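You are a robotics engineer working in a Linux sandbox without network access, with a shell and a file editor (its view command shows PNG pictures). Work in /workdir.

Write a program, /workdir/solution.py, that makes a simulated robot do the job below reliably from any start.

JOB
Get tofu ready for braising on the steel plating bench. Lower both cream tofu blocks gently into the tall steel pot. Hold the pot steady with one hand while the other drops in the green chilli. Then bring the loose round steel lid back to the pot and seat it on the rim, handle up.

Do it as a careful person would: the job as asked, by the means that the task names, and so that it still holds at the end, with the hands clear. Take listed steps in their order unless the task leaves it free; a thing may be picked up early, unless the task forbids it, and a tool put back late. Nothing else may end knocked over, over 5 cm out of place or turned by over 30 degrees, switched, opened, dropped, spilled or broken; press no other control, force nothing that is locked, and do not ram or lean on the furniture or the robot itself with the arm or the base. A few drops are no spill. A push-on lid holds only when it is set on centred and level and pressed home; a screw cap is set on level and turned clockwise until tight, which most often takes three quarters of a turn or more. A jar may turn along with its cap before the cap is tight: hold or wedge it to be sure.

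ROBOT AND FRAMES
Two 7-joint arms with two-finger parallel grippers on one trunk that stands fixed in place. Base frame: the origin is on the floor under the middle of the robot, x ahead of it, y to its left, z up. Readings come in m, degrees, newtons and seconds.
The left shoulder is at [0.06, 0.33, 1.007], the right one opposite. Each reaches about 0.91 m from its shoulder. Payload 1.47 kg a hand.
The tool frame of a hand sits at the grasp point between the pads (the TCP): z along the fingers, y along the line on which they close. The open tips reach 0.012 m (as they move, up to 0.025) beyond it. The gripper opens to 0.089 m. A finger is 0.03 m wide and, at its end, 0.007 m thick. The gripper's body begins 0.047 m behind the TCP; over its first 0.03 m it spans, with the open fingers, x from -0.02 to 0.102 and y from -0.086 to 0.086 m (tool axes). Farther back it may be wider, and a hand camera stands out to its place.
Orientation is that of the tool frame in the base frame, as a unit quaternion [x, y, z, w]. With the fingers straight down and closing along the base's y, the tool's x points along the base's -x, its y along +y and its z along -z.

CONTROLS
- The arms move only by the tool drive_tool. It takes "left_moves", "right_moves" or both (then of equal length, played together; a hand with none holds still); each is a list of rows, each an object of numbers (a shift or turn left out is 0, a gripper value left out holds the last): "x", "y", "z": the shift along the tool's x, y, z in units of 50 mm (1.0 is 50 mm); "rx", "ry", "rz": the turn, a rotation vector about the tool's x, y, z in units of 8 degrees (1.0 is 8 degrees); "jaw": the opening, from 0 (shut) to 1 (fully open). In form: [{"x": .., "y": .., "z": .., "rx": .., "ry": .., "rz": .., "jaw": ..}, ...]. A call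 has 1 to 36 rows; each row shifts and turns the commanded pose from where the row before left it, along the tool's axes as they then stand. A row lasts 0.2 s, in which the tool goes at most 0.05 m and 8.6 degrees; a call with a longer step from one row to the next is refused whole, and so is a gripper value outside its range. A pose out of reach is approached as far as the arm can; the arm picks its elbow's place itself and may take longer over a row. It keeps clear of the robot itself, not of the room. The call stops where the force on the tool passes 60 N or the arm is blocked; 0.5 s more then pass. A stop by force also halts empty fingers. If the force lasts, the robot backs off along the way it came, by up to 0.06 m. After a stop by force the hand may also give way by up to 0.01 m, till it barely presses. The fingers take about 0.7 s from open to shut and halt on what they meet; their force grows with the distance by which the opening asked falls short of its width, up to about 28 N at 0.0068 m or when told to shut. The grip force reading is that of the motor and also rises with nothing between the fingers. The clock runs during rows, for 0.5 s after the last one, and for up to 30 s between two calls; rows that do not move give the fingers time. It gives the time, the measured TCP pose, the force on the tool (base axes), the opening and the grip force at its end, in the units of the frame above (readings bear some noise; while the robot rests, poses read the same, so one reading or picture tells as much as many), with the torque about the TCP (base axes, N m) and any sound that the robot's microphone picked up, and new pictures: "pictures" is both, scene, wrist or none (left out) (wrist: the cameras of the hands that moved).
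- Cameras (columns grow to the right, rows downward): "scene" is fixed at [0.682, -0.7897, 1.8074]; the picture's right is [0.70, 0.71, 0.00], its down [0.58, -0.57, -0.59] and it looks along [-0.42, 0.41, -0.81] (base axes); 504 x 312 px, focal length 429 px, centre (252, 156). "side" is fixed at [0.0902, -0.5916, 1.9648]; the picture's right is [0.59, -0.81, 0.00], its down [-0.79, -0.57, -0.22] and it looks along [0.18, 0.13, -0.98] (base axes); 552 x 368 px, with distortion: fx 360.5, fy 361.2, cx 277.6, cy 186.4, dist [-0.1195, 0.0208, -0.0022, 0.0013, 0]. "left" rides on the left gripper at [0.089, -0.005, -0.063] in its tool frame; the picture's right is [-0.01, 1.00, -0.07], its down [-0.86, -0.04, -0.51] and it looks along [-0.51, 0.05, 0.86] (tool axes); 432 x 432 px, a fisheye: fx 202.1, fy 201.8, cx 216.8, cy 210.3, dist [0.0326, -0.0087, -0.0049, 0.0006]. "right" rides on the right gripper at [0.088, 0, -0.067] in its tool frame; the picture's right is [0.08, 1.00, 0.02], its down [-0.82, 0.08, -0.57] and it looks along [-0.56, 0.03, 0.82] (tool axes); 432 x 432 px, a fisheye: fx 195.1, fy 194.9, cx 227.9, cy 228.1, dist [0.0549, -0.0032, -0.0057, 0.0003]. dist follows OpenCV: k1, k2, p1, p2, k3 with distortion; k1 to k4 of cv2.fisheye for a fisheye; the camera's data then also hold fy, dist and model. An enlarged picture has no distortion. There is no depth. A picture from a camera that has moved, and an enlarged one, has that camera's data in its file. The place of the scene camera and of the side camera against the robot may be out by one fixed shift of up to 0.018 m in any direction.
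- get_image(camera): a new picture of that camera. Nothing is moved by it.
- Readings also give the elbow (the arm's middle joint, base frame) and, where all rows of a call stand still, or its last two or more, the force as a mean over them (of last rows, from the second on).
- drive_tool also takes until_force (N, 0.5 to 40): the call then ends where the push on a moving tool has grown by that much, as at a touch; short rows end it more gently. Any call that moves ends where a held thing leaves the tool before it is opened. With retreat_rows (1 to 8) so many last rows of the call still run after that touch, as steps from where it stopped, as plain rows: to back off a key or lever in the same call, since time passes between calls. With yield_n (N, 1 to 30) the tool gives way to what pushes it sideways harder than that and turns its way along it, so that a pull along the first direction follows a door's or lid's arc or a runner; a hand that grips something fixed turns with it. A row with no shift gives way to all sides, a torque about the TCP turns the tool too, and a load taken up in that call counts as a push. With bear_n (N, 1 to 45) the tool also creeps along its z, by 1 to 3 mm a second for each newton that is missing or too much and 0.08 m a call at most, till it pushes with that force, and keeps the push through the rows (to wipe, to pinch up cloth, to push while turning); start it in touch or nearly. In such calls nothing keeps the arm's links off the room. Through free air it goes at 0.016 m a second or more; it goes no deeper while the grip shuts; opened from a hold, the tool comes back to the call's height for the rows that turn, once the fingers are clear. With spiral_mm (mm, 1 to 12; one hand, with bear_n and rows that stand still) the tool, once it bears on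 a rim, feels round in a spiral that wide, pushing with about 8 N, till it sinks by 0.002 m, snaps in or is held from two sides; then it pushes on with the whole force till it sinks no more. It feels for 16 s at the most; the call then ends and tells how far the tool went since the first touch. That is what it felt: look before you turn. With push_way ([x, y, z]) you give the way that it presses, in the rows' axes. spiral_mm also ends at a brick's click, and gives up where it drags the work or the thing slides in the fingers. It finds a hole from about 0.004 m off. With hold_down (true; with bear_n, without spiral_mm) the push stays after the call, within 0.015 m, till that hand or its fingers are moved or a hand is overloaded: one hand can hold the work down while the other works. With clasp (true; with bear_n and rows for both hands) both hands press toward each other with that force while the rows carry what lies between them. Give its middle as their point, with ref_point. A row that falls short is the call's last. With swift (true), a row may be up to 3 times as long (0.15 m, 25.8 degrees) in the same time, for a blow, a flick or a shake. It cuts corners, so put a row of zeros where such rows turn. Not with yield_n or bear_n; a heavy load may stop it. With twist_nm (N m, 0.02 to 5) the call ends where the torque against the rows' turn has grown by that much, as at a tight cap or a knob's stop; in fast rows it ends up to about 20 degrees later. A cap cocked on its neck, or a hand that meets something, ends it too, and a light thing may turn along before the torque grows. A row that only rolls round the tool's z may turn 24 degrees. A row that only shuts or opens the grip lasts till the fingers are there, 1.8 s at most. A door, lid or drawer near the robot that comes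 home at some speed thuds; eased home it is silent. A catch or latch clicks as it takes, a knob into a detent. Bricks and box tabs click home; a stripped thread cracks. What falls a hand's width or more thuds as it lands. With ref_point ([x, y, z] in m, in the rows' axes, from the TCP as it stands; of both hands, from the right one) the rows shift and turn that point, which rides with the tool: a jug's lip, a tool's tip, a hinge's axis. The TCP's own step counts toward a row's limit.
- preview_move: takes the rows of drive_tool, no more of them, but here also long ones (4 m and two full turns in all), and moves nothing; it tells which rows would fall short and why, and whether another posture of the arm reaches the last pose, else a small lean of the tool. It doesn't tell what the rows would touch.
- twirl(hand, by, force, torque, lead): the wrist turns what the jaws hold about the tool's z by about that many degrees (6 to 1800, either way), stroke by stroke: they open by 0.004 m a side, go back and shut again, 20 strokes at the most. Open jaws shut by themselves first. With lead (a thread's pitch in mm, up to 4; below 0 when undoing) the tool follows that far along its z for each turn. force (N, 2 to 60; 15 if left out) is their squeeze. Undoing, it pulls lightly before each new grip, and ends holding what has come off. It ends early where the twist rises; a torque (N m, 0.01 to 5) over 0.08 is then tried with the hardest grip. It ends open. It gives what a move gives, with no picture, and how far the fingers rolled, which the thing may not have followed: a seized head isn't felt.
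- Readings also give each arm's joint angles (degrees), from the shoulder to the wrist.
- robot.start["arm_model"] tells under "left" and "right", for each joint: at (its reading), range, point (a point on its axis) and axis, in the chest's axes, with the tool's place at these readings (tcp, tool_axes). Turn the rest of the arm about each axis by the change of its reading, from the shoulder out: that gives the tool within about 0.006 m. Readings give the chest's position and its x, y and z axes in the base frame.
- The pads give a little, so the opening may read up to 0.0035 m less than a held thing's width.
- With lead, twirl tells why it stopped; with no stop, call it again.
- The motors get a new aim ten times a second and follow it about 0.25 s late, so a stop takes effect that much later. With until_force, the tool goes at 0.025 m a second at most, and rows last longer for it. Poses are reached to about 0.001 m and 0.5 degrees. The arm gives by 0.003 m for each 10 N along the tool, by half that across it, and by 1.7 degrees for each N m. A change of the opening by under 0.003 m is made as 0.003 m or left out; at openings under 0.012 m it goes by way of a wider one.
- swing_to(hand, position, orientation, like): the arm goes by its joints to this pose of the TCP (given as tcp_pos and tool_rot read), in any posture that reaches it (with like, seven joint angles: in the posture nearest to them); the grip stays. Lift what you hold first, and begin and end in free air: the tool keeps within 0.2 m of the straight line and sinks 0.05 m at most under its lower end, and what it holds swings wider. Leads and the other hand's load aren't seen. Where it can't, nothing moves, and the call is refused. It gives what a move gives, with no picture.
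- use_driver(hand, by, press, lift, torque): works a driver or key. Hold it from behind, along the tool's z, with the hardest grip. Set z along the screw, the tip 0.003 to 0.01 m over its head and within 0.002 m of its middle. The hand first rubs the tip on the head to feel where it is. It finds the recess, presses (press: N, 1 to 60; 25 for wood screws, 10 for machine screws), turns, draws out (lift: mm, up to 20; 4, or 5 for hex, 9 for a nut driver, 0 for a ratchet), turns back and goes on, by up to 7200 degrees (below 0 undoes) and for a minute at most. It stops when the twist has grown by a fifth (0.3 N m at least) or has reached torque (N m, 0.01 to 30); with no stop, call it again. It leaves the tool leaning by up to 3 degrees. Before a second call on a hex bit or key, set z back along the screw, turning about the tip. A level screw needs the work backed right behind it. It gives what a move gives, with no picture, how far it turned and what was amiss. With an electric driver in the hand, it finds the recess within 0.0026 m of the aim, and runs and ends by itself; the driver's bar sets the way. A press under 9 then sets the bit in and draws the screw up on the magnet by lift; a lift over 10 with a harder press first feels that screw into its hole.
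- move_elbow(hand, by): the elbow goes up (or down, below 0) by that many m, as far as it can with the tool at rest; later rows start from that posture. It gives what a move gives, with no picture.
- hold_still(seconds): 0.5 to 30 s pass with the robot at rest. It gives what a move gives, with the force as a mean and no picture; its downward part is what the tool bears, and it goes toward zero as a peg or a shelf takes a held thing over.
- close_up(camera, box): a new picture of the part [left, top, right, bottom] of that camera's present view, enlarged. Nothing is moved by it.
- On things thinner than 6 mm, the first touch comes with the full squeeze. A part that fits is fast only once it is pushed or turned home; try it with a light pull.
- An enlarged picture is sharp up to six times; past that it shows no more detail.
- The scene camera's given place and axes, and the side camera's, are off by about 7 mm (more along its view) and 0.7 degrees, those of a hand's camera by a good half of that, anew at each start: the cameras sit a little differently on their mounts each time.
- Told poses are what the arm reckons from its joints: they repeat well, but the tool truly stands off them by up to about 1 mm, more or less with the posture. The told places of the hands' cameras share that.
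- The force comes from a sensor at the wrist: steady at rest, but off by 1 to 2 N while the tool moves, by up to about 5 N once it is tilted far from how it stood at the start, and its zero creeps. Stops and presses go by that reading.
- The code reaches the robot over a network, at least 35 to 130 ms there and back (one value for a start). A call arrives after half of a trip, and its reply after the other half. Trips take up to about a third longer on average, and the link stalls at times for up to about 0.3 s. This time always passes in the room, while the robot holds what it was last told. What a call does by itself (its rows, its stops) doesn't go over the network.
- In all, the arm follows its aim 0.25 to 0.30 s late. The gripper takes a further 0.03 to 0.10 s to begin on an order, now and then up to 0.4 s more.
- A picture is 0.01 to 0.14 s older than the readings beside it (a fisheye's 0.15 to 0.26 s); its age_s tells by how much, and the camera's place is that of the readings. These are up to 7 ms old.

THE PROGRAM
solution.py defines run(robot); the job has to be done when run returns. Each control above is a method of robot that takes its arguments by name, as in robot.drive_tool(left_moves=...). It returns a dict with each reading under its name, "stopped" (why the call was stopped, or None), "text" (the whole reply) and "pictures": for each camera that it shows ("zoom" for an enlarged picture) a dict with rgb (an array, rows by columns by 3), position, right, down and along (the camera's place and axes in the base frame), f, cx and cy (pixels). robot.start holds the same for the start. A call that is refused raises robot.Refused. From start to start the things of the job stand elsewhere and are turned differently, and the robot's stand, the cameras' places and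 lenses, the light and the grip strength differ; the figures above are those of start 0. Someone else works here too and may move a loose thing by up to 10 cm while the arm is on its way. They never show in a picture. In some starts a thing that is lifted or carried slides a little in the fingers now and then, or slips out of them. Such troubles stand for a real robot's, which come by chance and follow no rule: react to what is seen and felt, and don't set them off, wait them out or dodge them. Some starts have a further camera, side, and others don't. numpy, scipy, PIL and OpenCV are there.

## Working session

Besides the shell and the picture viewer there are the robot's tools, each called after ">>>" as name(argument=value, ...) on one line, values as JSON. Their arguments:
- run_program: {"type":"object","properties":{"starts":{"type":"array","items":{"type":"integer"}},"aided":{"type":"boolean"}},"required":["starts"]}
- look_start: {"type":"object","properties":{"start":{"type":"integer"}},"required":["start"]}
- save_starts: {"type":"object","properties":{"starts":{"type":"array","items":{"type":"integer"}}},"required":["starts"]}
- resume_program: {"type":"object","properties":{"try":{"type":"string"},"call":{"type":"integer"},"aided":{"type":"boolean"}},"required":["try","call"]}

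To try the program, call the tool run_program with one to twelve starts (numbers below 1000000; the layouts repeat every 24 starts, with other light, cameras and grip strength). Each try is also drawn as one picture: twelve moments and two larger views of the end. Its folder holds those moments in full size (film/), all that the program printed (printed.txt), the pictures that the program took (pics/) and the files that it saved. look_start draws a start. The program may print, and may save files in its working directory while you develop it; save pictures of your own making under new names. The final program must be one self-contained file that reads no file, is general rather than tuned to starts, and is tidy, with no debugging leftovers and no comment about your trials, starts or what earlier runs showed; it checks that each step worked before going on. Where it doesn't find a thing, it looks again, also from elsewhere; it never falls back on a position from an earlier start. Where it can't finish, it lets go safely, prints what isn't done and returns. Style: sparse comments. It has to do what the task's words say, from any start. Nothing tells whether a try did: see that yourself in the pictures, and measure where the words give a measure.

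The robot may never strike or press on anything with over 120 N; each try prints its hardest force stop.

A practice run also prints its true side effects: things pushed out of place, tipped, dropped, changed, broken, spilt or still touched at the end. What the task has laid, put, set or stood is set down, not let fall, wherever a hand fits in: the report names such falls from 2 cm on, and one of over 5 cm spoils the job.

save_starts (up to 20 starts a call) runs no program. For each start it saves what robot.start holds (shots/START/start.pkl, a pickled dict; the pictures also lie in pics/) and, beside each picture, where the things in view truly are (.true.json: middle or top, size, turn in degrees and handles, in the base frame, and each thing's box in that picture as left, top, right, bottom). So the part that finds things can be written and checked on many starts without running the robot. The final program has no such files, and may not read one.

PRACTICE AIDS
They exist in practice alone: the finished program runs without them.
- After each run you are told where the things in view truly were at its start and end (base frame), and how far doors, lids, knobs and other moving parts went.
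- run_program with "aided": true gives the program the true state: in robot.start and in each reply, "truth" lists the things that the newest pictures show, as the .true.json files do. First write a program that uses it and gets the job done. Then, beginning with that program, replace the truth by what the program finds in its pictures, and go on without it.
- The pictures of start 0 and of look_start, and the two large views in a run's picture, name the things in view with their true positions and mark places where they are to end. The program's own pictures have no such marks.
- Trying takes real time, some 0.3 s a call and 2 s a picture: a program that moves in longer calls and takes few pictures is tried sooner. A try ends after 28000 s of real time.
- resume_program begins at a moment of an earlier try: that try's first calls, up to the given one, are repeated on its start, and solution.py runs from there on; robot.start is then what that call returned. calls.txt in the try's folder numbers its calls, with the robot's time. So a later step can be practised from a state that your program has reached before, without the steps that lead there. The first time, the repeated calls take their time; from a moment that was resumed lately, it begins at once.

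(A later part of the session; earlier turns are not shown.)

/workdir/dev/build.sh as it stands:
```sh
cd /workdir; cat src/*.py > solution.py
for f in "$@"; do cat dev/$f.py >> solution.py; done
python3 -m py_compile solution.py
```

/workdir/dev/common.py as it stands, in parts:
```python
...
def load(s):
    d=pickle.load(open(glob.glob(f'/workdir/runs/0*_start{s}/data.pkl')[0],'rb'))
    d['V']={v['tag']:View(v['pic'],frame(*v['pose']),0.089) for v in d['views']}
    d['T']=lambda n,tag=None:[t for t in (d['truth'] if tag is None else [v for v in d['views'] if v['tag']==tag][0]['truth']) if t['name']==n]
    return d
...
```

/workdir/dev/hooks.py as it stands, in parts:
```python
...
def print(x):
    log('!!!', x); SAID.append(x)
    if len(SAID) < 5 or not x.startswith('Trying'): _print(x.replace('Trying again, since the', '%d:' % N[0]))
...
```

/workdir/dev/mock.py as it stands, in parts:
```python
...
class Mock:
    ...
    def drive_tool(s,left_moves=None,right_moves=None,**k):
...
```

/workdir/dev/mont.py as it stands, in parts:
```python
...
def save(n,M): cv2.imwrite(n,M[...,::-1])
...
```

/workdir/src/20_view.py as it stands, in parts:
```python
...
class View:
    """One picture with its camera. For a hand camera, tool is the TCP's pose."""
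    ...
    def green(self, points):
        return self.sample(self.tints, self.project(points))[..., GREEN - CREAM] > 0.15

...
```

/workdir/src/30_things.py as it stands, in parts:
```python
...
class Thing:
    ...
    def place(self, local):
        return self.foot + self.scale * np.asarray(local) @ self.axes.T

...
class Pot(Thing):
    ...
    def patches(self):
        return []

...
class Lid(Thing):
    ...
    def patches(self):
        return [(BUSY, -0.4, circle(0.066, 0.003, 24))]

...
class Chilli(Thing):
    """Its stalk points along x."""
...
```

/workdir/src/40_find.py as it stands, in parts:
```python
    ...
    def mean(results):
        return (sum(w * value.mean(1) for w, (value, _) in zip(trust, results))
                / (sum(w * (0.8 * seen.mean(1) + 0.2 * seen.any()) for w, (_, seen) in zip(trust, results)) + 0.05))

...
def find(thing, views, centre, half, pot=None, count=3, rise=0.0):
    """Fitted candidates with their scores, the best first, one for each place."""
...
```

>>> resume_program(try="142_start410", call=160)

```text
start 410: the program ran to its end; ended at 312 s after 0 calls; force stops 0; side effects: chilli is still touched; picture: runs/151_start410/film.png
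truly, at the start (base frame, m): tofu block middle [0.541, -0.309, 0.84]; soup pot middle [0.427, -0.439, 0.915], turned -35.0 degrees; tofu block middle [0.634, -0.218, 0.84]; chilli middle [0.583, -0.355, 0.835], turned -139.0 degrees; pot lid middle [0.077, -0.688, 0.846], turned -39.0 degrees
truly, at the end (base frame, m): tofu block middle [0.396, -0.456, 0.866]; soup pot middle [0.427, -0.439, 0.915], turned -35.0 degrees; tofu block middle [0.458, -0.422, 0.866]; chilli middle [0.583, -0.354, 0.835], turned -139.0 degrees; pot lid middle [0.077, -0.688, 0.846], turned -39.0 degrees; induction plate heat dial middle [0.66, -0.429, 0.862], turned to 210.0 degrees (shut 210.0, open 0.0); tongs middle [0.729, -0.272, 0.84], turned -146.0 degrees; rice bowl middle [0.464, -0.349, 0.623], turned -37.0 degrees; rice bowl middle [0.465, -0.348, 0.609], turned -60.0 degrees; side plate middle [0.613, -0.203, 0.649], turned 92.0 degrees; side plate middle [0.614, -0.203, 0.638], turned -152.0 degrees; rice bowl middle [0.464, -0.348, 0.595], turned -8.0 degrees; side plate middle [0.613, -0.203, 0.627], turned -125.0 degrees; rice bowl middle [0.465, -0.348, 0.581], turned 148.0 degrees; bench cloth middle [0.589, -0.657, 0.827], its own corners [[0.69, -0.617, 0.826], [0.689, -0.618, 0.828], [0.545, -0.753, 0.828], [0.547, -0.755, 0.826]], 53% lying open; side plate middle [0.612, -0.202, 0.616], turned 14.0 degrees
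truly, parts that move: induction plate heat dial turns from 210 (shut) to 0 (open) degrees: 210 at the start, 210 to 210 on the way, 210 at the end
[0.5654, -0.3682, 0.8525] [0.1, 0.3, 0.0] 0.017 0.6 None
```

>>> resume_program(try="142_start410", call=161)

```text
start 410: the program ran to its end; ended at 314 s after 0 calls; force stops 0; side effects: chilli broken; picture: runs/152_start410/film.png
truly, at the start (base frame, m): tofu block middle [0.541, -0.309, 0.84]; soup pot middle [0.427, -0.439, 0.915], turned -35.0 degrees; tofu block middle [0.634, -0.218, 0.84]; chilli middle [0.583, -0.355, 0.835], turned -139.0 degrees; pot lid middle [0.077, -0.688, 0.846], turned -39.0 degrees
truly, at the end (base frame, m): tofu block middle [0.396, -0.456, 0.866]; soup pot middle [0.427, -0.439, 0.915], turned -35.0 degrees; tofu block middle [0.458, -0.422, 0.866]; chilli middle [0.583, -0.354, 0.835], turned -140.0 degrees; pot lid middle [0.077, -0.688, 0.846], turned -39.0 degrees; induction plate heat dial middle [0.66, -0.429, 0.862], turned to 210.0 degrees (shut 210.0, open 0.0); tongs middle [0.729, -0.272, 0.84], turned -146.0 degrees; rice bowl middle [0.464, -0.349, 0.623], turned -37.0 degrees; rice bowl middle [0.465, -0.348, 0.609], turned -60.0 degrees; side plate middle [0.613, -0.203, 0.649], turned 92.0 degrees; side plate middle [0.614, -0.203, 0.638], turned -152.0 degrees; rice bowl middle [0.464, -0.348, 0.595], turned -8.0 degrees; side plate middle [0.613, -0.203, 0.627], turned -125.0 degrees; rice bowl middle [0.465, -0.348, 0.581], turned 148.0 degrees; bench cloth middle [0.589, -0.657, 0.827], its own corners [[0.69, -0.617, 0.826], [0.689, -0.618, 0.828], [0.545, -0.753, 0.828], [0.547, -0.755, 0.826]], 53% lying open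; side plate middle [0.612, -0.202, 0.616], turned 14.0 degrees
truly, parts that move: induction plate heat dial turns from 210 (shut) to 0 (open) degrees: 210 at the start, 210 to 210 on the way, 210 at the end
[0.5654, -0.3681, 0.8525] [0.1, 0.3, 0.1] 0.018 0.0 stopped in row 2 (right hand): the held thing left the tool; the commanded pose is now the measured one
```

```bash
cd /workdir; cat > solution.py <<'E'
import numpy as np
def run(robot):
    s = robot.start
    for still in (4, 1):
        out = []
        for k in range(45):
            gap = 0.0168; t = s['clock']
            s = robot.drive_tool(right_moves=[{'jaw': g / 0.089} for g in [min(s['right_finger_gap'], gap + 0.002) + 0.0045] * still + [gap]])
            out.append('%.1f:%.1f/%.1f%s' % (s['clock'] - t, 1000 * s['right_finger_gap'], s['right_finger_force'], '!' if s['stopped'] else ''))
        print(still, ' '.join(out))
E
```

```text
(no output)
```

>>> resume_program(try="142_start410", call=160)

```text
start 410: the program ran to its end; ended at 459 s after 90 calls; force stops 0; side effects: chilli is still touched; picture: runs/153_start410/film.png
truly, at the start (base frame, m): tofu block middle [0.541, -0.309, 0.84]; soup pot middle [0.427, -0.439, 0.915], turned -35.0 degrees; tofu block middle [0.634, -0.218, 0.84]; chilli middle [0.583, -0.355, 0.835], turned -139.0 degrees; pot lid middle [0.077, -0.688, 0.846], turned -39.0 degrees
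truly, at the end (base frame, m): tofu block middle [0.396, -0.456, 0.866]; soup pot middle [0.427, -0.439, 0.915], turned -35.0 degrees; tofu block middle [0.458, -0.422, 0.866]; chilli middle [0.582, -0.354, 0.835], turned -139.0 degrees; pot lid middle [0.077, -0.688, 0.846], turned -39.0 degrees; induction plate heat dial middle [0.66, -0.429, 0.862], turned to 210.0 degrees (shut 210.0, open 0.0); tongs middle [0.729, -0.272, 0.84], turned -146.0 degrees; rice bowl middle [0.464, -0.349, 0.623], turned -37.0 degrees; rice bowl middle [0.465, -0.348, 0.609], turned -60.0 degrees; side plate middle [0.613, -0.203, 0.649], turned 92.0 degrees; side plate middle [0.614, -0.203, 0.638], turned -152.0 degrees; rice bowl middle [0.464, -0.348, 0.595], turned -8.0 degrees; side plate middle [0.613, -0.203, 0.627], turned -125.0 degrees; rice bowl middle [0.465, -0.348, 0.581], turned 148.0 degrees; bench cloth middle [0.589, -0.657, 0.827], its own corners [[0.69, -0.617, 0.826], [0.689, -0.618, 0.828], [0.545, -0.753, 0.828], [0.547, -0.755, 0.826]], 53% lying open; side plate middle [0.612, -0.202, 0.616], turned 14.0 degrees
truly, parts that move: induction plate heat dial turns from 210 (shut) to 0 (open) degrees: 210 at the start, 210 to 210 on the way, 210 at the end
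4 1.6:17.7/0.1 2.0:17.0/1.7 2.0:17.0/1.2 1.9:17.7/0.4 2.0:17.0/1.3 2.2:17.0/0.3 1.8:17.7/0.2 2.0:17.0/1.9 2.0:17.0/0.4 1.6:17.7/0.1 1.8:17.0/0.9 1.8:17.0/0.8 1.6:17.7/0.3 1.8:17.0/1.5 2.0:17.0/1.4 1.8:17.7/0.2 2.0:17.0/1.5 2.0:17.0/0.2 1.8:17.7/0.2 2.0:17.0/1.0 2.0:17.0/0.7 2.0:17.7/0.9 1.8:17.0/1.6 2.0:17.0/0.9 1.6:17.7/0.8 2.0:17.0/1.0 2.0:17.0/0.8 2.0:17.7/0.3 2.2:17.0/1.7 2.0:17.0/1.1 2.0:17.7/0.5 2.0:17.0/1.2 2.0:17.0/0.5 1.8:17.7/0.3 2.0:17.0/1.2 2.0:17.0/0.9 1.6:17.7/0.1 2.0:17.0/1.2 1.8:17.0/0.7 1.8:17.7/0.2 1.9:17.0/0.8 2.0:17.0/0.5 1.8:17.7/0.1 2.0:17.0/1.1 2.0:17.0/0.8
1 1.4:17.7/0.2 1.4:17.0/1.3 1.4:17.0/1.0 1.4:17.7/0.5 1.4:17.0/1.3 1.4:17.0/0.8 1.4:17.7/0.8 1.4:17.0/0.9 1.4:17.0/0.7 1.4:17.7/0.7 1.4:17.0/1.1 1.4:17.0/0.6 1.4:17.7/0.4 1.4:17.0/1.1 1.4:17.0/0.4 1.4:17.7/0.1 1.4:17.0/1.2 1.4:17.0/0.8 1.4:17.7/0.8 1.4:17.0/1.3 1.4:17.0/0.6 1.4:17.7/0.6 1.4:17.0/1.1 1.4:17.0/0.8 1.4:17.7/0.7 1.4:17.0/1.0 1.4:17.0/1.1 1.4:17.7/1.0 1.6:17.0/1.3 1.4:17.0/0.1 1.4:17.7/0.7 1.4:17.0/1.6 1.6:17.0/0.8 1.2:17.7/0.5 1.4:17.0/1.0 1.2:17.0/1.0 1.2:17.7/0.5 1.2:17.0/1.2 1.4:17.7/0.6 1.4:17.0/1.8 1.4:17.0/1.1 1.2:17.7/0.5 1.2:17.0/1.4 1.2:17.0/0.6 1.0:17.7/0.1
```

```bash
cd /workdir; sed -i 's/for still in (4, 1)/for still in (1,)/; s/range(45)/range(2)/' solution.py
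```

```text
(no output)
```

>>> resume_program(try="142_start410", call=160)

```text
start 410: the program ran to its end; ended at 314 s after 2 calls; force stops 0; side effects: chilli is still touched; picture: runs/154_start410/film.png
truly, at the start (base frame, m): tofu block middle [0.541, -0.309, 0.84]; soup pot middle [0.427, -0.439, 0.915], turned -35.0 degrees; tofu block middle [0.634, -0.218, 0.84]; chilli middle [0.583, -0.355, 0.835], turned -139.0 degrees; pot lid middle [0.077, -0.688, 0.846], turned -39.0 degrees
truly, at the end (base frame, m): tofu block middle [0.396, -0.456, 0.866]; soup pot middle [0.427, -0.439, 0.915], turned -35.0 degrees; tofu block middle [0.458, -0.422, 0.866]; chilli middle [0.583, -0.354, 0.835], turned -139.0 degrees; pot lid middle [0.077, -0.688, 0.846], turned -39.0 degrees; induction plate heat dial middle [0.66, -0.429, 0.862], turned to 210.0 degrees (shut 210.0, open 0.0); tongs middle [0.729, -0.272, 0.84], turned -146.0 degrees; rice bowl middle [0.464, -0.349, 0.623], turned -37.0 degrees; rice bowl middle [0.465, -0.348, 0.609], turned -60.0 degrees; side plate middle [0.613, -0.203, 0.649], turned 92.0 degrees; side plate middle [0.614, -0.203, 0.638], turned -152.0 degrees; rice bowl middle [0.464, -0.348, 0.595], turned -8.0 degrees; side plate middle [0.613, -0.203, 0.627], turned -125.0 degrees; rice bowl middle [0.465, -0.348, 0.581], turned 148.0 degrees; bench cloth middle [0.589, -0.657, 0.827], its own corners [[0.69, -0.617, 0.826], [0.689, -0.618, 0.828], [0.545, -0.753, 0.828], [0.547, -0.755, 0.826]], 53% lying open; side plate middle [0.612, -0.202, 0.616], turned 14.0 degrees
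truly, parts that move: induction plate heat dial turns from 210 (shut) to 0 (open) degrees: 210 at the start, 210 to 210 on the way, 210 at the end
1 1.0:17.0/1.1 1.2:17.0/1.0
```

View /workdir/runs/142_start401/film.png

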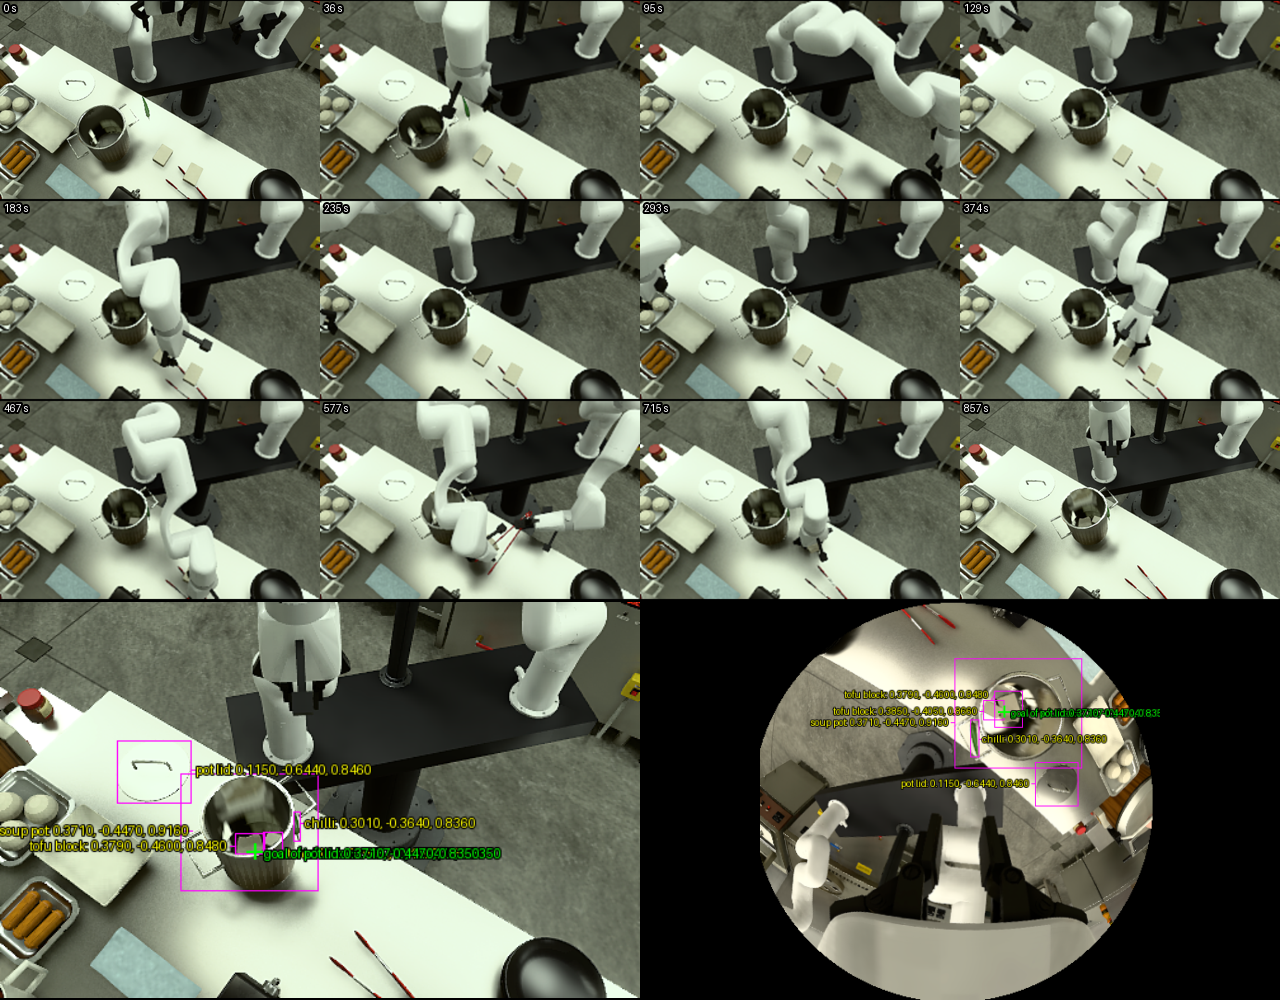

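```bash
cd /workdir; bash dev/build.sh; cat dev/world.py; cat dev/t_s.py | head -30; sed -n '/^class Bench/,$p' src/*.py | sed -n '1,75p'; grep -n "def ranked" -A22 src/10_base.py; grep -n "def tight" -A5 src/10_base.py
```

```text
import pickle, os
START = int(os.getcwd().split('start')[-1])
def cached_room(robot):
    w = pickle.load(open(f'/workdir/cache/world{START % 24}.pkl', 'rb')); room = Room(robot)
    room.pot, room.lid, room.chilli, room.tongs = Pot(**w['pot']), Lid(**w['lid']), Chilli(**w['chilli']), Tongs(**w['tongs'])
    room.blocks = [Block(**b) for b in w['blocks'][:2]]; room.bench = Bench.__new__(Bench); vars(room.bench).update(w['bench'])
    room.height = room.bench.height = next((t['centre'][2] - 0.09 for t in robot.start['truth'] if t['name'] == 'soup pot'), room.bench.height)
    for t in room.things()[1:]: t.foot = at_height(t.foot, room.height)
    room.near, room.far = sorted((room.near, room.far), key=lambda a: norm(a.chain.shoulder - room.pot.foot))
    room.far.park(); any(room.near.swing(p) for p in room.lookouts(room.blocks[0].foot, 0.46, 0, 15))
    return room
import mock
from mock import *
def apart(x,z,tilt,side=-1):
    c=hinge_grips(); pose=astride(side,np.array([x]),np.array([z]),tilt)[0]
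    return (1000*ArmShape(pose,0.02,[]).distance(carried(c,hand_points(0.02))).min(1)).round().astype(int)
if len(sys.argv)==1:
    for a in [(.163,-.033,0),(.163,-.033,8),(.163,-.02,0),(.163,-.01,0),(.175,-.033,0),(.155,.002,10)]: print(a,apart(*a))
for n in map(int,sys.argv[1:]):
    room=world(n); block,first=sorted(room.blocks,key=lambda b:room.tongs.distance(b.middle)); room.blocks=[block]; t=time.time()
    p=best_strip(room,block)
    print(n,np.round(skewer(room.tongs,block),3),p and ('c%.1f'%p[0],p[3][1][:3,3].round(2),'pitch %.0f'%np.degrees(np.arcsin(p[3][0][2,0]))),'%ds'%(time.time()-t),flush=True)
class Bench:
    """The top's height, its front edge, and where other things stand on it."""
    HALF, STEP, CLUTTER_HEIGHT = 0.72, 0.004, 0.13

    def __init__(self, views, pot, lid, things):
        self.height = pot.foot[2]
        self.grid = level_grid(pot.foot, self.HALF, self.STEP)
        layers, seen = seen_from_above(views, self.grid, pot)
        self.inward, self.edge = self._front_edge(layers, pot)
        behind = self.grid @ self.inward > self.edge
        busy = layers[..., BUSY]
        mirrors_pot = norm(self.grid - pot.foot) < 0.17
        plain = busy < np.percentile(busy[behind & (seen > 0.3)], 15) + np.where(mirrors_pot, 0.34, 0.19)
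        plain &= layers[..., LIGHT] * (seen + 0.1) > 0.55 * seen
        known = np.min([thing.distance(self.grid) for thing in things + [pot]], axis=0) < 0.025
        known |= ndimage.binary_dilation(seen < 0.5, iterations=2) & (norm(self.grid - pot.foot) < 0.2)
        labels, _ = ndimage.label(ndimage.binary_opening(behind & (plain | known), iterations=3))
        middle = len(labels) // 2
        free = (labels == labels[middle, middle]) | (behind & (lid.distance(self.grid) < 0.02))
        holes, n = ndimage.label(~free)
        free |= (np.bincount(holes.ravel(), minlength=n + 1) * self.STEP**2 < 0.0012)[holes]
        clutter = ndimage.binary_opening(~free & behind, iterations=4)
        self._room = self.STEP * ndimage.distance_transform_edt(free)
        self._clutter = self.STEP * (ndimage.distance_transform_edt(~clutter) - ndimage.distance_transform_edt(clutter))

    def _front_edge(self, layers, pot):
        best = (-np.inf,)
        facing = azimuth(pot.foot)
        for yaw in np.arange(facing - 80, facing + 80, 0.5):
            way = np.radians(2 * (yaw + 90))
            agree = layers[..., 0] * np.cos(way) + layers[..., 1] * np.sin(way)
            votes, bins = np.histogram((pot.foot - self.grid) @ heading(yaw), 60, (0.03, 0.39), weights=agree)
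            best = max(best, (votes.max(), yaw, bins[votes.argmax()] + 0.003))
        return heading(best[1]), pot.foot @ heading(best[1]) - best[2]

    def _read(self, table, points):
        cells = np.clip(np.round((points - self.grid[0, 0]) / self.STEP).astype(int), 0, len(table) - 1)
        return table[cells[..., 0], cells[..., 1]]

    def room(self, points):
        """How far the free top reaches around each point."""
        return self._read(self._room, points)

    def distance(self, points):
        aside, above = self._read(self._clutter, points), points[..., 2] - self.height - self.CLUTTER_HEIGHT
        return np.hypot(np.maximum(aside, 0), np.maximum(above, 0)) + np.minimum(np.maximum(aside, above), 0)


# ---------------------------------------------------------------- moving an arm

class Arm:
    """One arm: where it may go among the things of the room, and going there."""

    def __init__(self, room, name):
        self.room, self.name = room, name
        self.chain = Chain(room.robot.start, name)
        self.held, self.load, self.origin, self.other = {}, None, None, None
        self.failed = []

    def read(self, key):
        return np.array(self.room.latest[f"{self.name}_{key}"], float)

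    @property
    def pose(self):
        return frame(self.read("tcp_pos"), Rotation.from_quat(self.read("tool_rot")).as_matrix())

    @property
    def joints(self):
        return np.radians(self.read("joint angles"))

    @property
    def gap(self):
        return float(np.clip(self.read("finger_gap"), 0, 0.089))

    def take(self, *things):
112:def ranked(cost, penalty, batch=120):
113-    """(total, index) by rising cost plus penalty; penalties are worked out only as far as needed."""
114-    order, ready = [k for k in np.argsort(cost) if np.isfinite(cost[k])], []
115-    for start in range(0, len(order), batch):
116-        some = np.array(order[start:start + batch])
117-        while ready and ready[0][0] <= cost[some[0]] + 0.05:
118-            yield heapq.heappop(ready)
119-        for total, k in zip(cost[some] + penalty(some), some):
120-            if np.isfinite(total):
121-                heapq.heappush(ready, (total, k))
122-    yield from sorted(ready)
123-
124-
125-def few(options, count, purpose):
126-    options = list(itertools.islice(options, count))
127-    if not options:
128-        raise Blocked(f"there is no room to {purpose}")
129-    return options
130-
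131-
132-def in_turn(*penalties):
133-    """The sum of penalties, each asked only about what the earlier ones let pass."""
134-    def total(some):
```

```bash
cd /workdir; python3 - <<'E'
import glob,json,numpy as np
from PIL import Image
fs=sorted(glob.glob('runs/142_start401/pics/*_zoom.png'))
for f in fs:
    j=json.load(open(f[:-4]+'.json'))
    p=np.array(j['position']);im=Image.open(f);W,H=im.size
    a=np.array(j['along'])+np.array(j['right'])*(W/2-j['cx'])/j['f']+np.array(j['down'])*(H/2-j['cy'])/j['f']
    t=p+a*(0.83-p[2])/a[2]
    print(f.split('/')[-1][:3],'%.2f,%.2f'%tuple(t[:2]),end=' | ')
o=Image.new('RGB',(432*3,432))
for k,f in enumerate([fs[-13],fs[-12],fs[-1]]): o.paste(Image.open(f).resize((432,432)),(432*k,0))
o.save('v/a.png')
E
sed -n '/^class Chilli/,/^class /p' src/30_things.py; sed -n '1,95p' src/40_find.py
```

```text
007 0.20,-0.75 | 011 0.12,-0.87 | 016 0.39,-0.54 | 021 0.32,-0.20 | 025 0.84,-0.41 | 030 0.57,-0.31 | 035 0.65,-0.29 | 040 0.32,-0.32 | 045 0.77,0.06 | 052 0.15,-0.68 | 057 0.49,-0.59 | 063 0.43,-0.51 | 067 0.15,-0.69 | 072 0.07,-0.81 | 077 0.34,-0.48 | 081 0.23,-0.16 | 086 0.81,-0.26 | 091 0.55,-0.39 | 096 0.65,-0.21 | 101 0.21,-1.03 | 105 0.41,-0.86 | 110 -0.10,-1.08 | 114 0.34,-0.37 | 119 0.85,-0.36 | 123 0.73,-0.44 | 127 0.32,-0.82 | 133 0.50,-0.86 | 140 0.58,-0.69 | 144 0.74,-0.32 | 148 0.75,-0.19 | 153 0.70,-0.17 | 158 0.30,-0.41 | 163 0.77,-0.23 | 167 0.44,-0.86 | 172 0.22,-0.89 | 176 0.31,-0.16 | 181 0.21,-0.06 | 185 0.23,0.15 | 191 0.19,-0.97 | 196 0.15,-0.68 | 201 0.43,-0.51 | 213 0.58,-0.35 | 219 0.49,-0.32 | 232 0.51,-0.34 | 236 0.45,-0.30 | 247 0.37,-0.58 | 256 0.42,-0.37 | 260 0.38,-0.44 | 264 0.65,-0.20 | 268 0.67,-0.25 | 398 0.67,-0.53 | 408 0.54,-0.30 | 412 0.47,-0.30 | 425 0.51,-0.25 | 429 0.49,-0.30 | 445 0.49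,-0.37 | 449 0.43,-0.31 | 459 0.37,-0.53 | 462 0.38,-0.46 | 466 0.70,-0.31 | 470 0.24,-1.04 | 474 0.22,-1.05 | 478 0.22,-1.05 | 482 0.22,-1.05 | 486 0.23,-1.04 | 490 0.22,-1.05 | 495 0.22,-1.05 | 499 0.22,-1.05 | 503 0.22,-1.05 | 507 0.22,-1.05 | 511 0.22,-1.05 | 515 0.22,-1.05 | class Chilli(Thing):
    """Its stalk points along x."""
    NAME, SURE, PERIOD = "chilli", 1.05, 360
    LENGTH, RADIUS = 0.123, 0.009
    PROFILE = np.array([(-0.056, 0.002), (-0.030, 0.0055), (0.0, 0.0075), (0.025, 0.0085), (0.044, 0.007)])

    def outline(self):
        return np.vstack([line((a[0], s * a[1], self.RADIUS), (b[0], s * b[1], self.RADIUS))
                          for a, b in zip(self.PROFILE, self.PROFILE[1:]) for s in (1, -1)])

    def patches(self):
        z = self.RADIUS
        inside = np.vstack([line((-0.058, 0, z), (0.058, 0, z)), self.outline() * [1, 0.5, 1, 1, 1, 1]])
        around = self.outline()
        around[:, 1] += 0.006 * np.sign(around[:, 1])
        ends = [line((s * 0.066, 0, z), (s * 0.078, 0, z), 0.002) for s in (1, -1)]
        return [(GREEN, 1.0, inside), (GREEN, -1.0, np.vstack([around] + ends))]

    def shape(self, q):
        return rod_distance(q, (-0.054, 0, self.RADIUS), (0.054, 0, self.RADIUS)) - self.RADIUS


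class Tongs(Thing):

# ---------------------------------------------------------------- finding things

def level_grid(centre, half, step):
    g = np.arange(-round(half / step), round(half / step) + 1) * step
    return centre + np.stack(np.meshgrid(g, g, [0.0], indexing="ij"), -1)[:, :, 0]


def seen_from_above(views, grid, pot):
    layers, seen = 0, 0
    for view in views:
        more, weight = view.from_above(grid, pot)
        layers, seen = layers + more * weight[..., None], seen + weight
    return (layers / (seen[..., None] + 0.1)).astype(np.float32), seen


def search(kind, views, centre, half, pot=None, count=4, step=0.003):
    """The likeliest places of a thing that stands at centre's height, within half of it."""
    parts, patches = kind.parts(), kind.patches()
    marks = np.vstack(parts + [points for _, _, points in patches])
    reach = int(norm(marks[:, :2]).max() / step) + 2
    grid = level_grid(centre, half + reach * step, step)
    fields = {z: cv2.GaussianBlur(seen_from_above(views, grid + z * UP, pot)[0], (0, 0), 0.6)
              for z in np.unique(marks[:, 2].round(3))}

    def response(points, weights, yaw):
        cells = np.round(points[:, :3] @ turn(np.radians(yaw) * UP).T / step).astype(int) + reach
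        total = 0
        for z, field in fields.items():
            level = points[:, 2].round(3) == z
            kernel = np.zeros((2 * reach + 1, 2 * reach + 1, weights.shape[1]), np.float32)
            np.add.at(kernel, (cells[level, 0], cells[level, 1]), weights[level])
            total += sum(cv2.filter2D(field[..., k], -1, kernel[..., k]) for k in np.flatnonzero(kernel.any((0, 1))))
        return total

    tints = [np.tile(np.eye(6)[layer] * w / len(points), (len(points), 1)) for layer, w, points in patches]
    best, best_yaw = np.full(grid.shape[:2], -9.0), np.zeros(grid.shape[:2])
    for yaw in np.arange(0, kind.PERIOD, kind.TURN_STEP):
        edges = [response(part, heading(2 * (azimuth(part[:, 3:]) + yaw)) / len(part), yaw) for part in parts]
        score = (np.mean(edges, axis=0) + np.min(edges, axis=0)) / 2
        if patches:
            score += response(marks[sum(map(len, parts)):], np.vstack(tints), yaw)
        best_yaw[score > best] = yaw
        best = np.maximum(best, score)
    peak = best == ndimage.maximum_filter(best, round(0.05 / step))
    i, j = np.nonzero(peak & (np.abs(grid - centre).max(-1) <= half))
    order = np.argsort(-best[i, j])[:count]
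    return [replace(kind, foot=grid[i[k], j[k]], yaw=best_yaw[i[k], j[k]]) for k in order]


def likeness(kind, poses, views, pot=None, power=1.0):
    """How well the pictures bear out each pose (x, y, z, yaw, scale) of a thing."""
    R = turn(np.radians(poses[:, 3:4]) * UP).transpose(0, 2, 1)

    def placed(marks):
        return poses[:, None, :3] + poses[:, 4, None, None] * (marks[:, :3] @ R)

    def mean(results):
        return (sum(w * value.mean(1) for w, (value, _) in zip(trust, results))
                / (sum(w * (0.8 * seen.mean(1) + 0.2 * seen.any()) for w, (_, seen) in zip(trust, results)) + 0.05))

    def patch(view, layer, points):
        pixels = view.project(points)
        seen = view.sees(points, pot, pixels)
        if layer == BUSY:
            total = view.sample(view.tensor, pixels)[..., ::2].sum(-1) / view.grain
            return seen * total / (total + 8), seen
        return seen * view.sample(view.tints, pixels)[..., layer - CREAM], seen

    trust = [min(view.f[0] / norm(view.position - poses[0, :3]) / 400, 2)**2 for view in views]
    parts = []
    for part in kind.parts():
        points, tangents = placed(part), part[:, 3:] @ R
        parts.append(mean([view.edges(points, tangents, power, pot) for view in views]))
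    score = (np.mean(parts, axis=0) + np.min(parts, axis=0)) / 2
    for layer, weight, marks in kind.patches():
        points = placed(marks)
        score = score + weight * mean([patch(view, layer, points) for view in views])
    return score


def fit(thing, views, pot=None, shift=0.003, rise=0.0, grow=0.0):
    """The thing moved to where it suits the pictures best, and how well it does."""
    rng = np.random.default_rng(0)
    pose, spread = np.r_[thing.foot, thing.yaw, thing.scale], np.array([shift, shift, rise, thing.TURN_STEP / 2, grow])
    for power in np.linspace(1.0, 0.7, 8):
        poses = pose + spread * rng.standard_normal((60, 5))
        poses[0] = pose
        best = poses[np.argsort(-likeness(thing, poses, views, pot, power))[:10]]
        spread = 0.3 * spread + 0.7 * np.sqrt(((best - pose)**2).mean(0))
        pose = best.mean(0)
    return replace(thing, foot=pose[:3], yaw=pose[3], scale=pose[4]), likeness(thing, pose[None], views, pot)[0]


def find(thing, views, centre, half, pot=None, count=3, rise=0.0):
```

View /workdir/v/a.png

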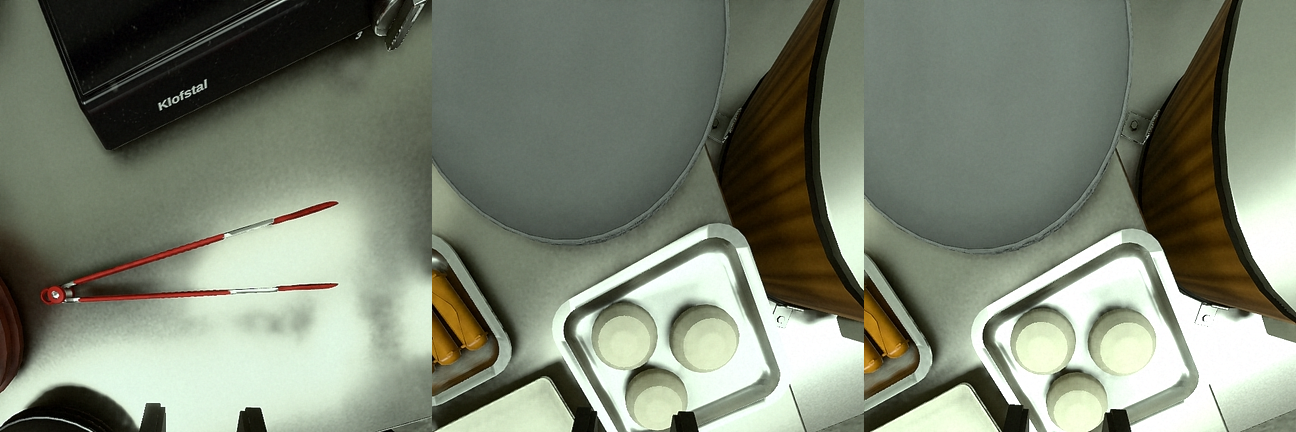

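```bash
cd /workdir; sed -n '95,100p' src/40_find.py; sed -n '/def hides/,/^class/p' src/30_things.py; cat > dev/t_c401.py <<'E'
import sys,json; sys.path.insert(0,'/workdir')
from solution import *
from PIL import Image
d='/workdir/runs/142_start401/pics/'
def view(n):
    j=json.load(open(d+n+'.json')); j['rgb']=np.array(Image.open(d+n+'.png').convert('RGB')); return View(j)
pot=Pot(np.array([.371,-.447,.826]),yaw=-50)
o=Image.new('RGB',(432*3,432))
for k,n in enumerate(['077_zoom','114_zoom','158_zoom']):
    o.paste(Image.open(d+n+'.png').resize((432,432)),(432*k,0))
o.save('/workdir/v/a.png')
for n in ['040_zoom','072_zoom','077_zoom','081_zoom','114_zoom','158_zoom','176_zoom']:
    v=view(n); print(n,v.position.round(2),[(t.foot[:2].round(3),round(s,2)) for t,s in find(Chilli(),[v],np.array([.301,-.364,.826]),.06,pot,2)])
for n in ['101_zoom','191_zoom','470_zoom','515_zoom']:
    v=view(n); print(n,[(t.foot[:2].round(3),round(s,2), v.green(t.place(t.patches()[0][2][:,:3])).mean().round(2)) for t,s in find(Chilli(),[v],np.array([.22,-1.04,.826]),.06,pot,2)])
E
python3 dev/t_c401.py
```

```text
def find(thing, views, centre, half, pot=None, count=3, rise=0.0):
    """Fitted candidates with their scores, the best first, one for each place."""
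    step = 0.002 if half < 0.2 else 0.004 if isinstance(thing, Tongs) else 0.003
    found = [fit(guess, views, pot, rise=rise) for kind in thing.kinds()
             for guess in search(kind, views, centre, half, pot, count, step)]
    kept = []
    def hides(self, eye, points):
        """Whether the pot stands between the eye and points outside it."""
        a, d = points[..., :2] - self.foot[:2], eye[:2] - points[..., :2]
        top = (self.rim[2] - points[..., 2]) / np.maximum(eye[2] - points[..., 2], 1e-6)
        t = np.clip(-(a * d).sum(-1) / ((d * d).sum(-1) + 1e-12), 0, np.clip(top, 0, 1))
        ear = (self.foot[2] + self.EAR[2] - points[..., 2:]) / np.maximum(eye[2] - points[..., 2:], 1e-6)
        at_ear = np.abs((a + ear * d) @ self.axes[:2, :2]) < self.EAR[:2] + 0.012
        return (norm(a + t[..., None] * d) < self.RADIUS + 0.008) | at_ear.all(-1)


class OpenPot(Pot):
040_zoom [ 0.29 -0.36  1.15] [(array([ 0.253, -0.359]), np.float64(0.81))]
072_zoom [ 0.25 -0.54  1.29] [(array([ 0.29 , -0.362]), np.float64(0.94)), (array([ 0.241, -0.372]), np.float64(0.73))]
077_zoom [ 0.38 -0.45  1.29] [(array([ 0.336, -0.401]), np.float64(0.0))]
081_zoom [ 0.49 -0.35  1.29] [(array([ 0.353, -0.362]), np.float64(0.77))]
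114_zoom [ 0.55 -0.33  1.24] [(array([ 0.316, -0.364]), np.float64(1.16))]
158_zoom [ 0.3  -0.36  1.14] [(array([ 0.293, -0.309]), np.float64(0.52))]
176_zoom [0.37 0.04 1.24] [(array([ 0.305, -0.367]), np.float64(1.23))]
101_zoom [(array([ 0.236, -0.995]), np.float64(0.93), np.float64(0.0))]
191_zoom [(array([ 0.231, -1.001]), np.float64(0.88), np.float64(0.0)), (array([ 0.265, -1.031]), np.float64(0.8), np.float64(0.02))]
470_zoom [(array([ 0.213, -1.014]), np.float64(0.87), np.float64(0.0))]
515_zoom [(array([ 0.232, -0.997]), np.float64(0.87), np.float64(0.0))]
```

View /workdir/v/a.png

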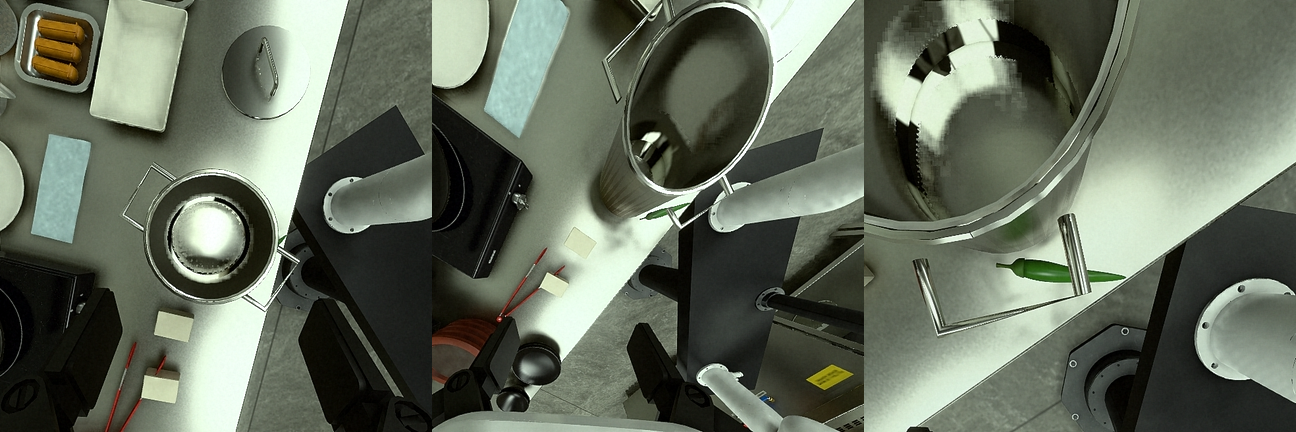

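```bash
cd /workdir; sed -n '1,75p' src/30_things.py; sed -n '100,106p' src/40_find.py; cat dev/mock.py; cat dev/m.sh
```

```text
# ---------------------------------------------------------------- the things

BUSY, CREAM, GREEN, RED, LIGHT = range(2, 7)


def line(a, b, step=0.004):
    """Points along a line, each with the line's direction."""
    a, b = np.array(a, float), np.array(b, float)
    n = max(2, round(norm(b - a) / step))
    return np.c_[a + np.outer((np.arange(n) + 0.5) / n, b - a), np.tile(unit(b - a), (n, 1))]


def circle(radius, z, n=72):
    angles = np.arange(n) * 360 / n
    return np.c_[radius * heading(angles) + z * UP, heading(angles + 90)]


def rectangle(x, y, z):
    corners = [(x, y, z), (-x, y, z), (-x, -y, z), (x, -y, z)]
    return np.vstack([line(corners[i - 1], corners[i]) for i in range(4)])


def rod_distance(points, a, b):
    a, b = np.asarray(a), np.asarray(b)
    t = np.clip(((points - a) * (b - a)).sum(-1) / norm(b - a)**2, 0, 1)
    return norm(points - a - t[..., None] * (b - a))


@dataclass(eq=False)
class Thing:
    """Something that stands on foot. Its outline and patches (layer, weight, points) say how it looks."""
    foot: np.ndarray = None
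    yaw: float = 0.0
    scale: float = 1.0
    PERIOD, TURN_STEP = 180, 10

    @property
    def axes(self):
        return turn(np.radians(self.yaw) * UP)

    @property
    def pose(self):
        return frame(self.foot, self.axes)

    @property
    def middle(self):
        return self.place(self.outline()[:, :3].mean(0))

    def become(self, other):
        vars(self).update(vars(other), yaw=self.yaw + wrap(other.yaw - self.yaw, self.PERIOD))

    def place(self, local):
        return self.foot + self.scale * np.asarray(local) @ self.axes.T

    def local(self, points):
        return (points - self.foot) @ self.axes / self.scale

    def distance(self, points):
        return self.shape(self.local(points)) * self.scale

    def body(self):
        """Points that stand for the thing while it is carried."""
        top = self.outline()[::3, :3]
        return self.place(np.vstack([top, top * [1, 1, 0]]))

    def kinds(self):
        return [self]

    def parts(self):
        """Pieces of the outline that each have to show."""
        return [self.outline()]


class Pot(Thing):
    kept = []
    for candidate, score in sorted(found, key=lambda pair: -pair[1]):
        if all(norm(candidate.foot - other.foot) > 0.028 for other, _ in kept):
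            kept.append((candidate, score))
    return kept


import os; os.environ['OMP_NUM_THREADS']=os.environ['OPENBLAS_NUM_THREADS']='1'
import common
from common import *
import traceback
class Mock:
    class Refused(Exception): pass
    def __init__(s,start):
        s.start=start; s.st=dict(start); s.ch={h:Chain(start,h) for h in('left','right')}; s.rows=0
    def pose(s,h): return frame(s.st[h+'_tcp_pos'],Rotation.from_quat(s.st[h+'_tool_rot']).as_matrix())
    def set(s,h,T,q=None):
        q=np.radians(s.st[h+'_joint angles'] if q is None else q)[None]
        for _ in range(8): q,m=s.ch[h].improve(q,T[None])
        if (m[0]>0.003 or (q<s.ch[h].low).any() or (q>s.ch[h].high).any()) and not (OUT and OUT[-1].startswith('!UNR')): say('!UNR%s %.3f'%(np.degrees(q[0]).round().astype(int).tolist(),m[0]))
        s.st[h+'_tcp_pos']=T[:3,3]; s.st[h+'_tool_rot']=Rotation.from_matrix(T[:3,:3]).as_quat(); s.st[h+'_joint angles']=np.degrees(q[0])
    def drive_tool(s,left_moves=None,right_moves=None,**k):
        h='left' if left_moves else 'right'; T=s.pose(h)
        for r in left_moves or right_moves:
            g=lambda *a:np.array([r.get(x,0.) for x in a]); s.rows+=1
            assert norm(g('x','y','z'))<=1 and norm(g('rx','ry','rz'))*8<=8.6
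            T=T@frame(g('x','y','z')*.05,turn(np.radians(8*g('rx','ry','rz'))))
            if 'jaw' in r: s.st[h+'_finger_gap']=max(r['jaw']*.089,0.008); s.st[h+'_finger_force']=4
            s.set(h,T)
        return dict(s.st,stopped=None)
    def swing_to(s,hand,position,orientation,like):
        say('sw'); s.set(hand,frame(position,Rotation.from_quat(orientation).as_matrix()),like); return s.st
    def move_elbow(s,hand,by):
        T=s.pose(hand); q=np.radians(s.st[hand+'_joint angles'])[None]; c=s.ch[hand]; say('e'+(str(np.degrees(q[0]).round().astype(int).tolist()) if os.environ.get('V') else ''))
        z=lambda q:c.forward(q)[1][0,3,2]; top=z(q)+by
        for i in range(60):
            F,P,A=c.forward(q); n=np.linalg.svd(np.c_[np.cross(A[0],F[0,:3,3]-P[0]),A[0]].T)[2][-1]
            p=max((q+.05*n,q-.05*n),key=z)
            for _ in range(3): p=c.improve(p,T[None])[0]
            if (p<c.low+.05).any() or (p>c.high-.05).any() or z(p)<z(q) or z(q)>top: break
            q=p
        s.set(hand,T,np.degrees(q[0])); return s.st
    def hold_still(s,seconds): return s.st
OUT=[]
def say(x): OUT.append(x)
def world(n):
    w=pickle.load(open(f'/workdir/cache/world{n%24}.pkl','rb')); room=Room(Mock(w['start']))
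    room.pot,room.lid,room.chilli,room.tongs=Pot(**w['pot']),Lid(**w['lid']),Chilli(**w['chilli']),Tongs(**w['tongs'])
    room.blocks=[Block(**b) for b in w['blocks'][:2]]; room.bench=Bench.__new__(Bench); vars(room.bench).update(w['bench']); room.height=room.bench.height
    for t in room.things()[1:]: t.foot=at_height(t.foot,room.height)
    room.near,room.far=sorted((room.near,room.far),key=lambda a:norm(a.chain.shoulder-room.pot.foot))
    if n>=24:
        rng=np.random.default_rng(n); t=[room.pot,room.chilli,room.lid,min(room.blocks,key=lambda b:norm(b.foot-room.pot.foot))][(n//24-1)%4]; f=t.foot
        for _ in range(100):
            t.foot=f+rng.uniform(.05,.1)*heading(rng.uniform(0,360))
            if room.free(t.body()*[1,1,0]+room.height*UP,[t]).min()>0.008 or (t is room.pot and room.free(t.foot[None],[t])[0]>0.09): break
        else: t.foot=f
        say('%s%s'%(t.NAME,(t.foot-f)[:2].round(2)))
    room.far.park(); room.near.swing(next(room.lookouts(room.pot.foot,0.46,0,15))); del OUT[-2:]
    return room
Room.snap=lambda s,*a:[None,None]
Room.spot=lambda s,*a,**k:True
Room.glance=lambda s,*a:None
Room.agrees=lambda s,*a:True
common.print=lambda x:say('!'+x[20:])
common.fit=lambda t,*a,**k:(t,9)
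def trace(name,show=lambda a,r:''):
    if not hasattr(common,name): return
    f=getattr(common,name)
    def g(*a,**k):
        t=time.time(); r=f(*a,**k); say(name.replace('plan_','')[:5]+show(a,r)+('[%ds]'%(time.time()-t) if time.time()-t>6 else '')); return r
    setattr(common,name,g)


trace('nudge_tongs'); trace('lower'); trace('slide_pot',lambda a,r:'%s y%d'%(a[1][:2,3].round(2),azimuth(a[1][:3,0])));trace('hold_pot',lambda a,r:'%.1f'%next(plan_hold(a[0],a[0].pot))[0])
_p=common.pick
def p(room,thing,grip,*a,**k): say('<%s %.1f>'%(thing.NAME[:3],grip.cost)); return _p(room,thing,grip,*a,**k)
common.pick=p
_r=Arm.route
def r(s,start,j,goal,*a,**k):
    path=_r(s,start,j,goal,*a,**k)
    if path is None and not k: say('x'+s.name[0])
    return path
common.landed_in_pot=lambda room,t,shown: norm(t.foot-room.pot.foot)<.09 and (t is room.chilli or shown(None) or True)
common.find=lambda *a:[]
_sh=common.shed; common.shed=lambda *a:_sh(*a) or True
Arm.route=r
if __name__=='__main__':
    for n in map(int,sys.argv[2:]):
        OUT.clear(); room=world(n); t=time.time()
        try:
            if 't' in sys.argv[1]: common.tofu_into_pot(room)
            room.blocks=[]
            if 'c' in sys.argv[1]: common.chilli_into_pot(room)
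            room.chilli=None
            if 'l' in sys.argv[1]: common.lid_onto_pot(room)
        except Trouble as e: say('FAIL %s @%s'%(e,[f.name+':%d'%f.lineno for f in traceback.extract_tb(e.__traceback__) if len(f.name)>1][2:]))
        print(n,' '.join(OUT),'| %ds %drows'%(time.time()-t,room.robot.rows),flush=True)
cd /workdir/dev; k=$1; shift; A=(); B=(); i=0; for n in "$@"; do if (( i++ % 2 )); then B+=($n); else A+=($n); fi; done
python3 mock.py $k ${A[@]} > /tmp/a.txt 2>&1 & python3 mock.py $k ${B[@]} > /tmp/b.txt 2>&1; wait; cat /tmp/a.txt /tmp/b.txt | grep -v "^trouble" | sort -s -n -k1,1
```

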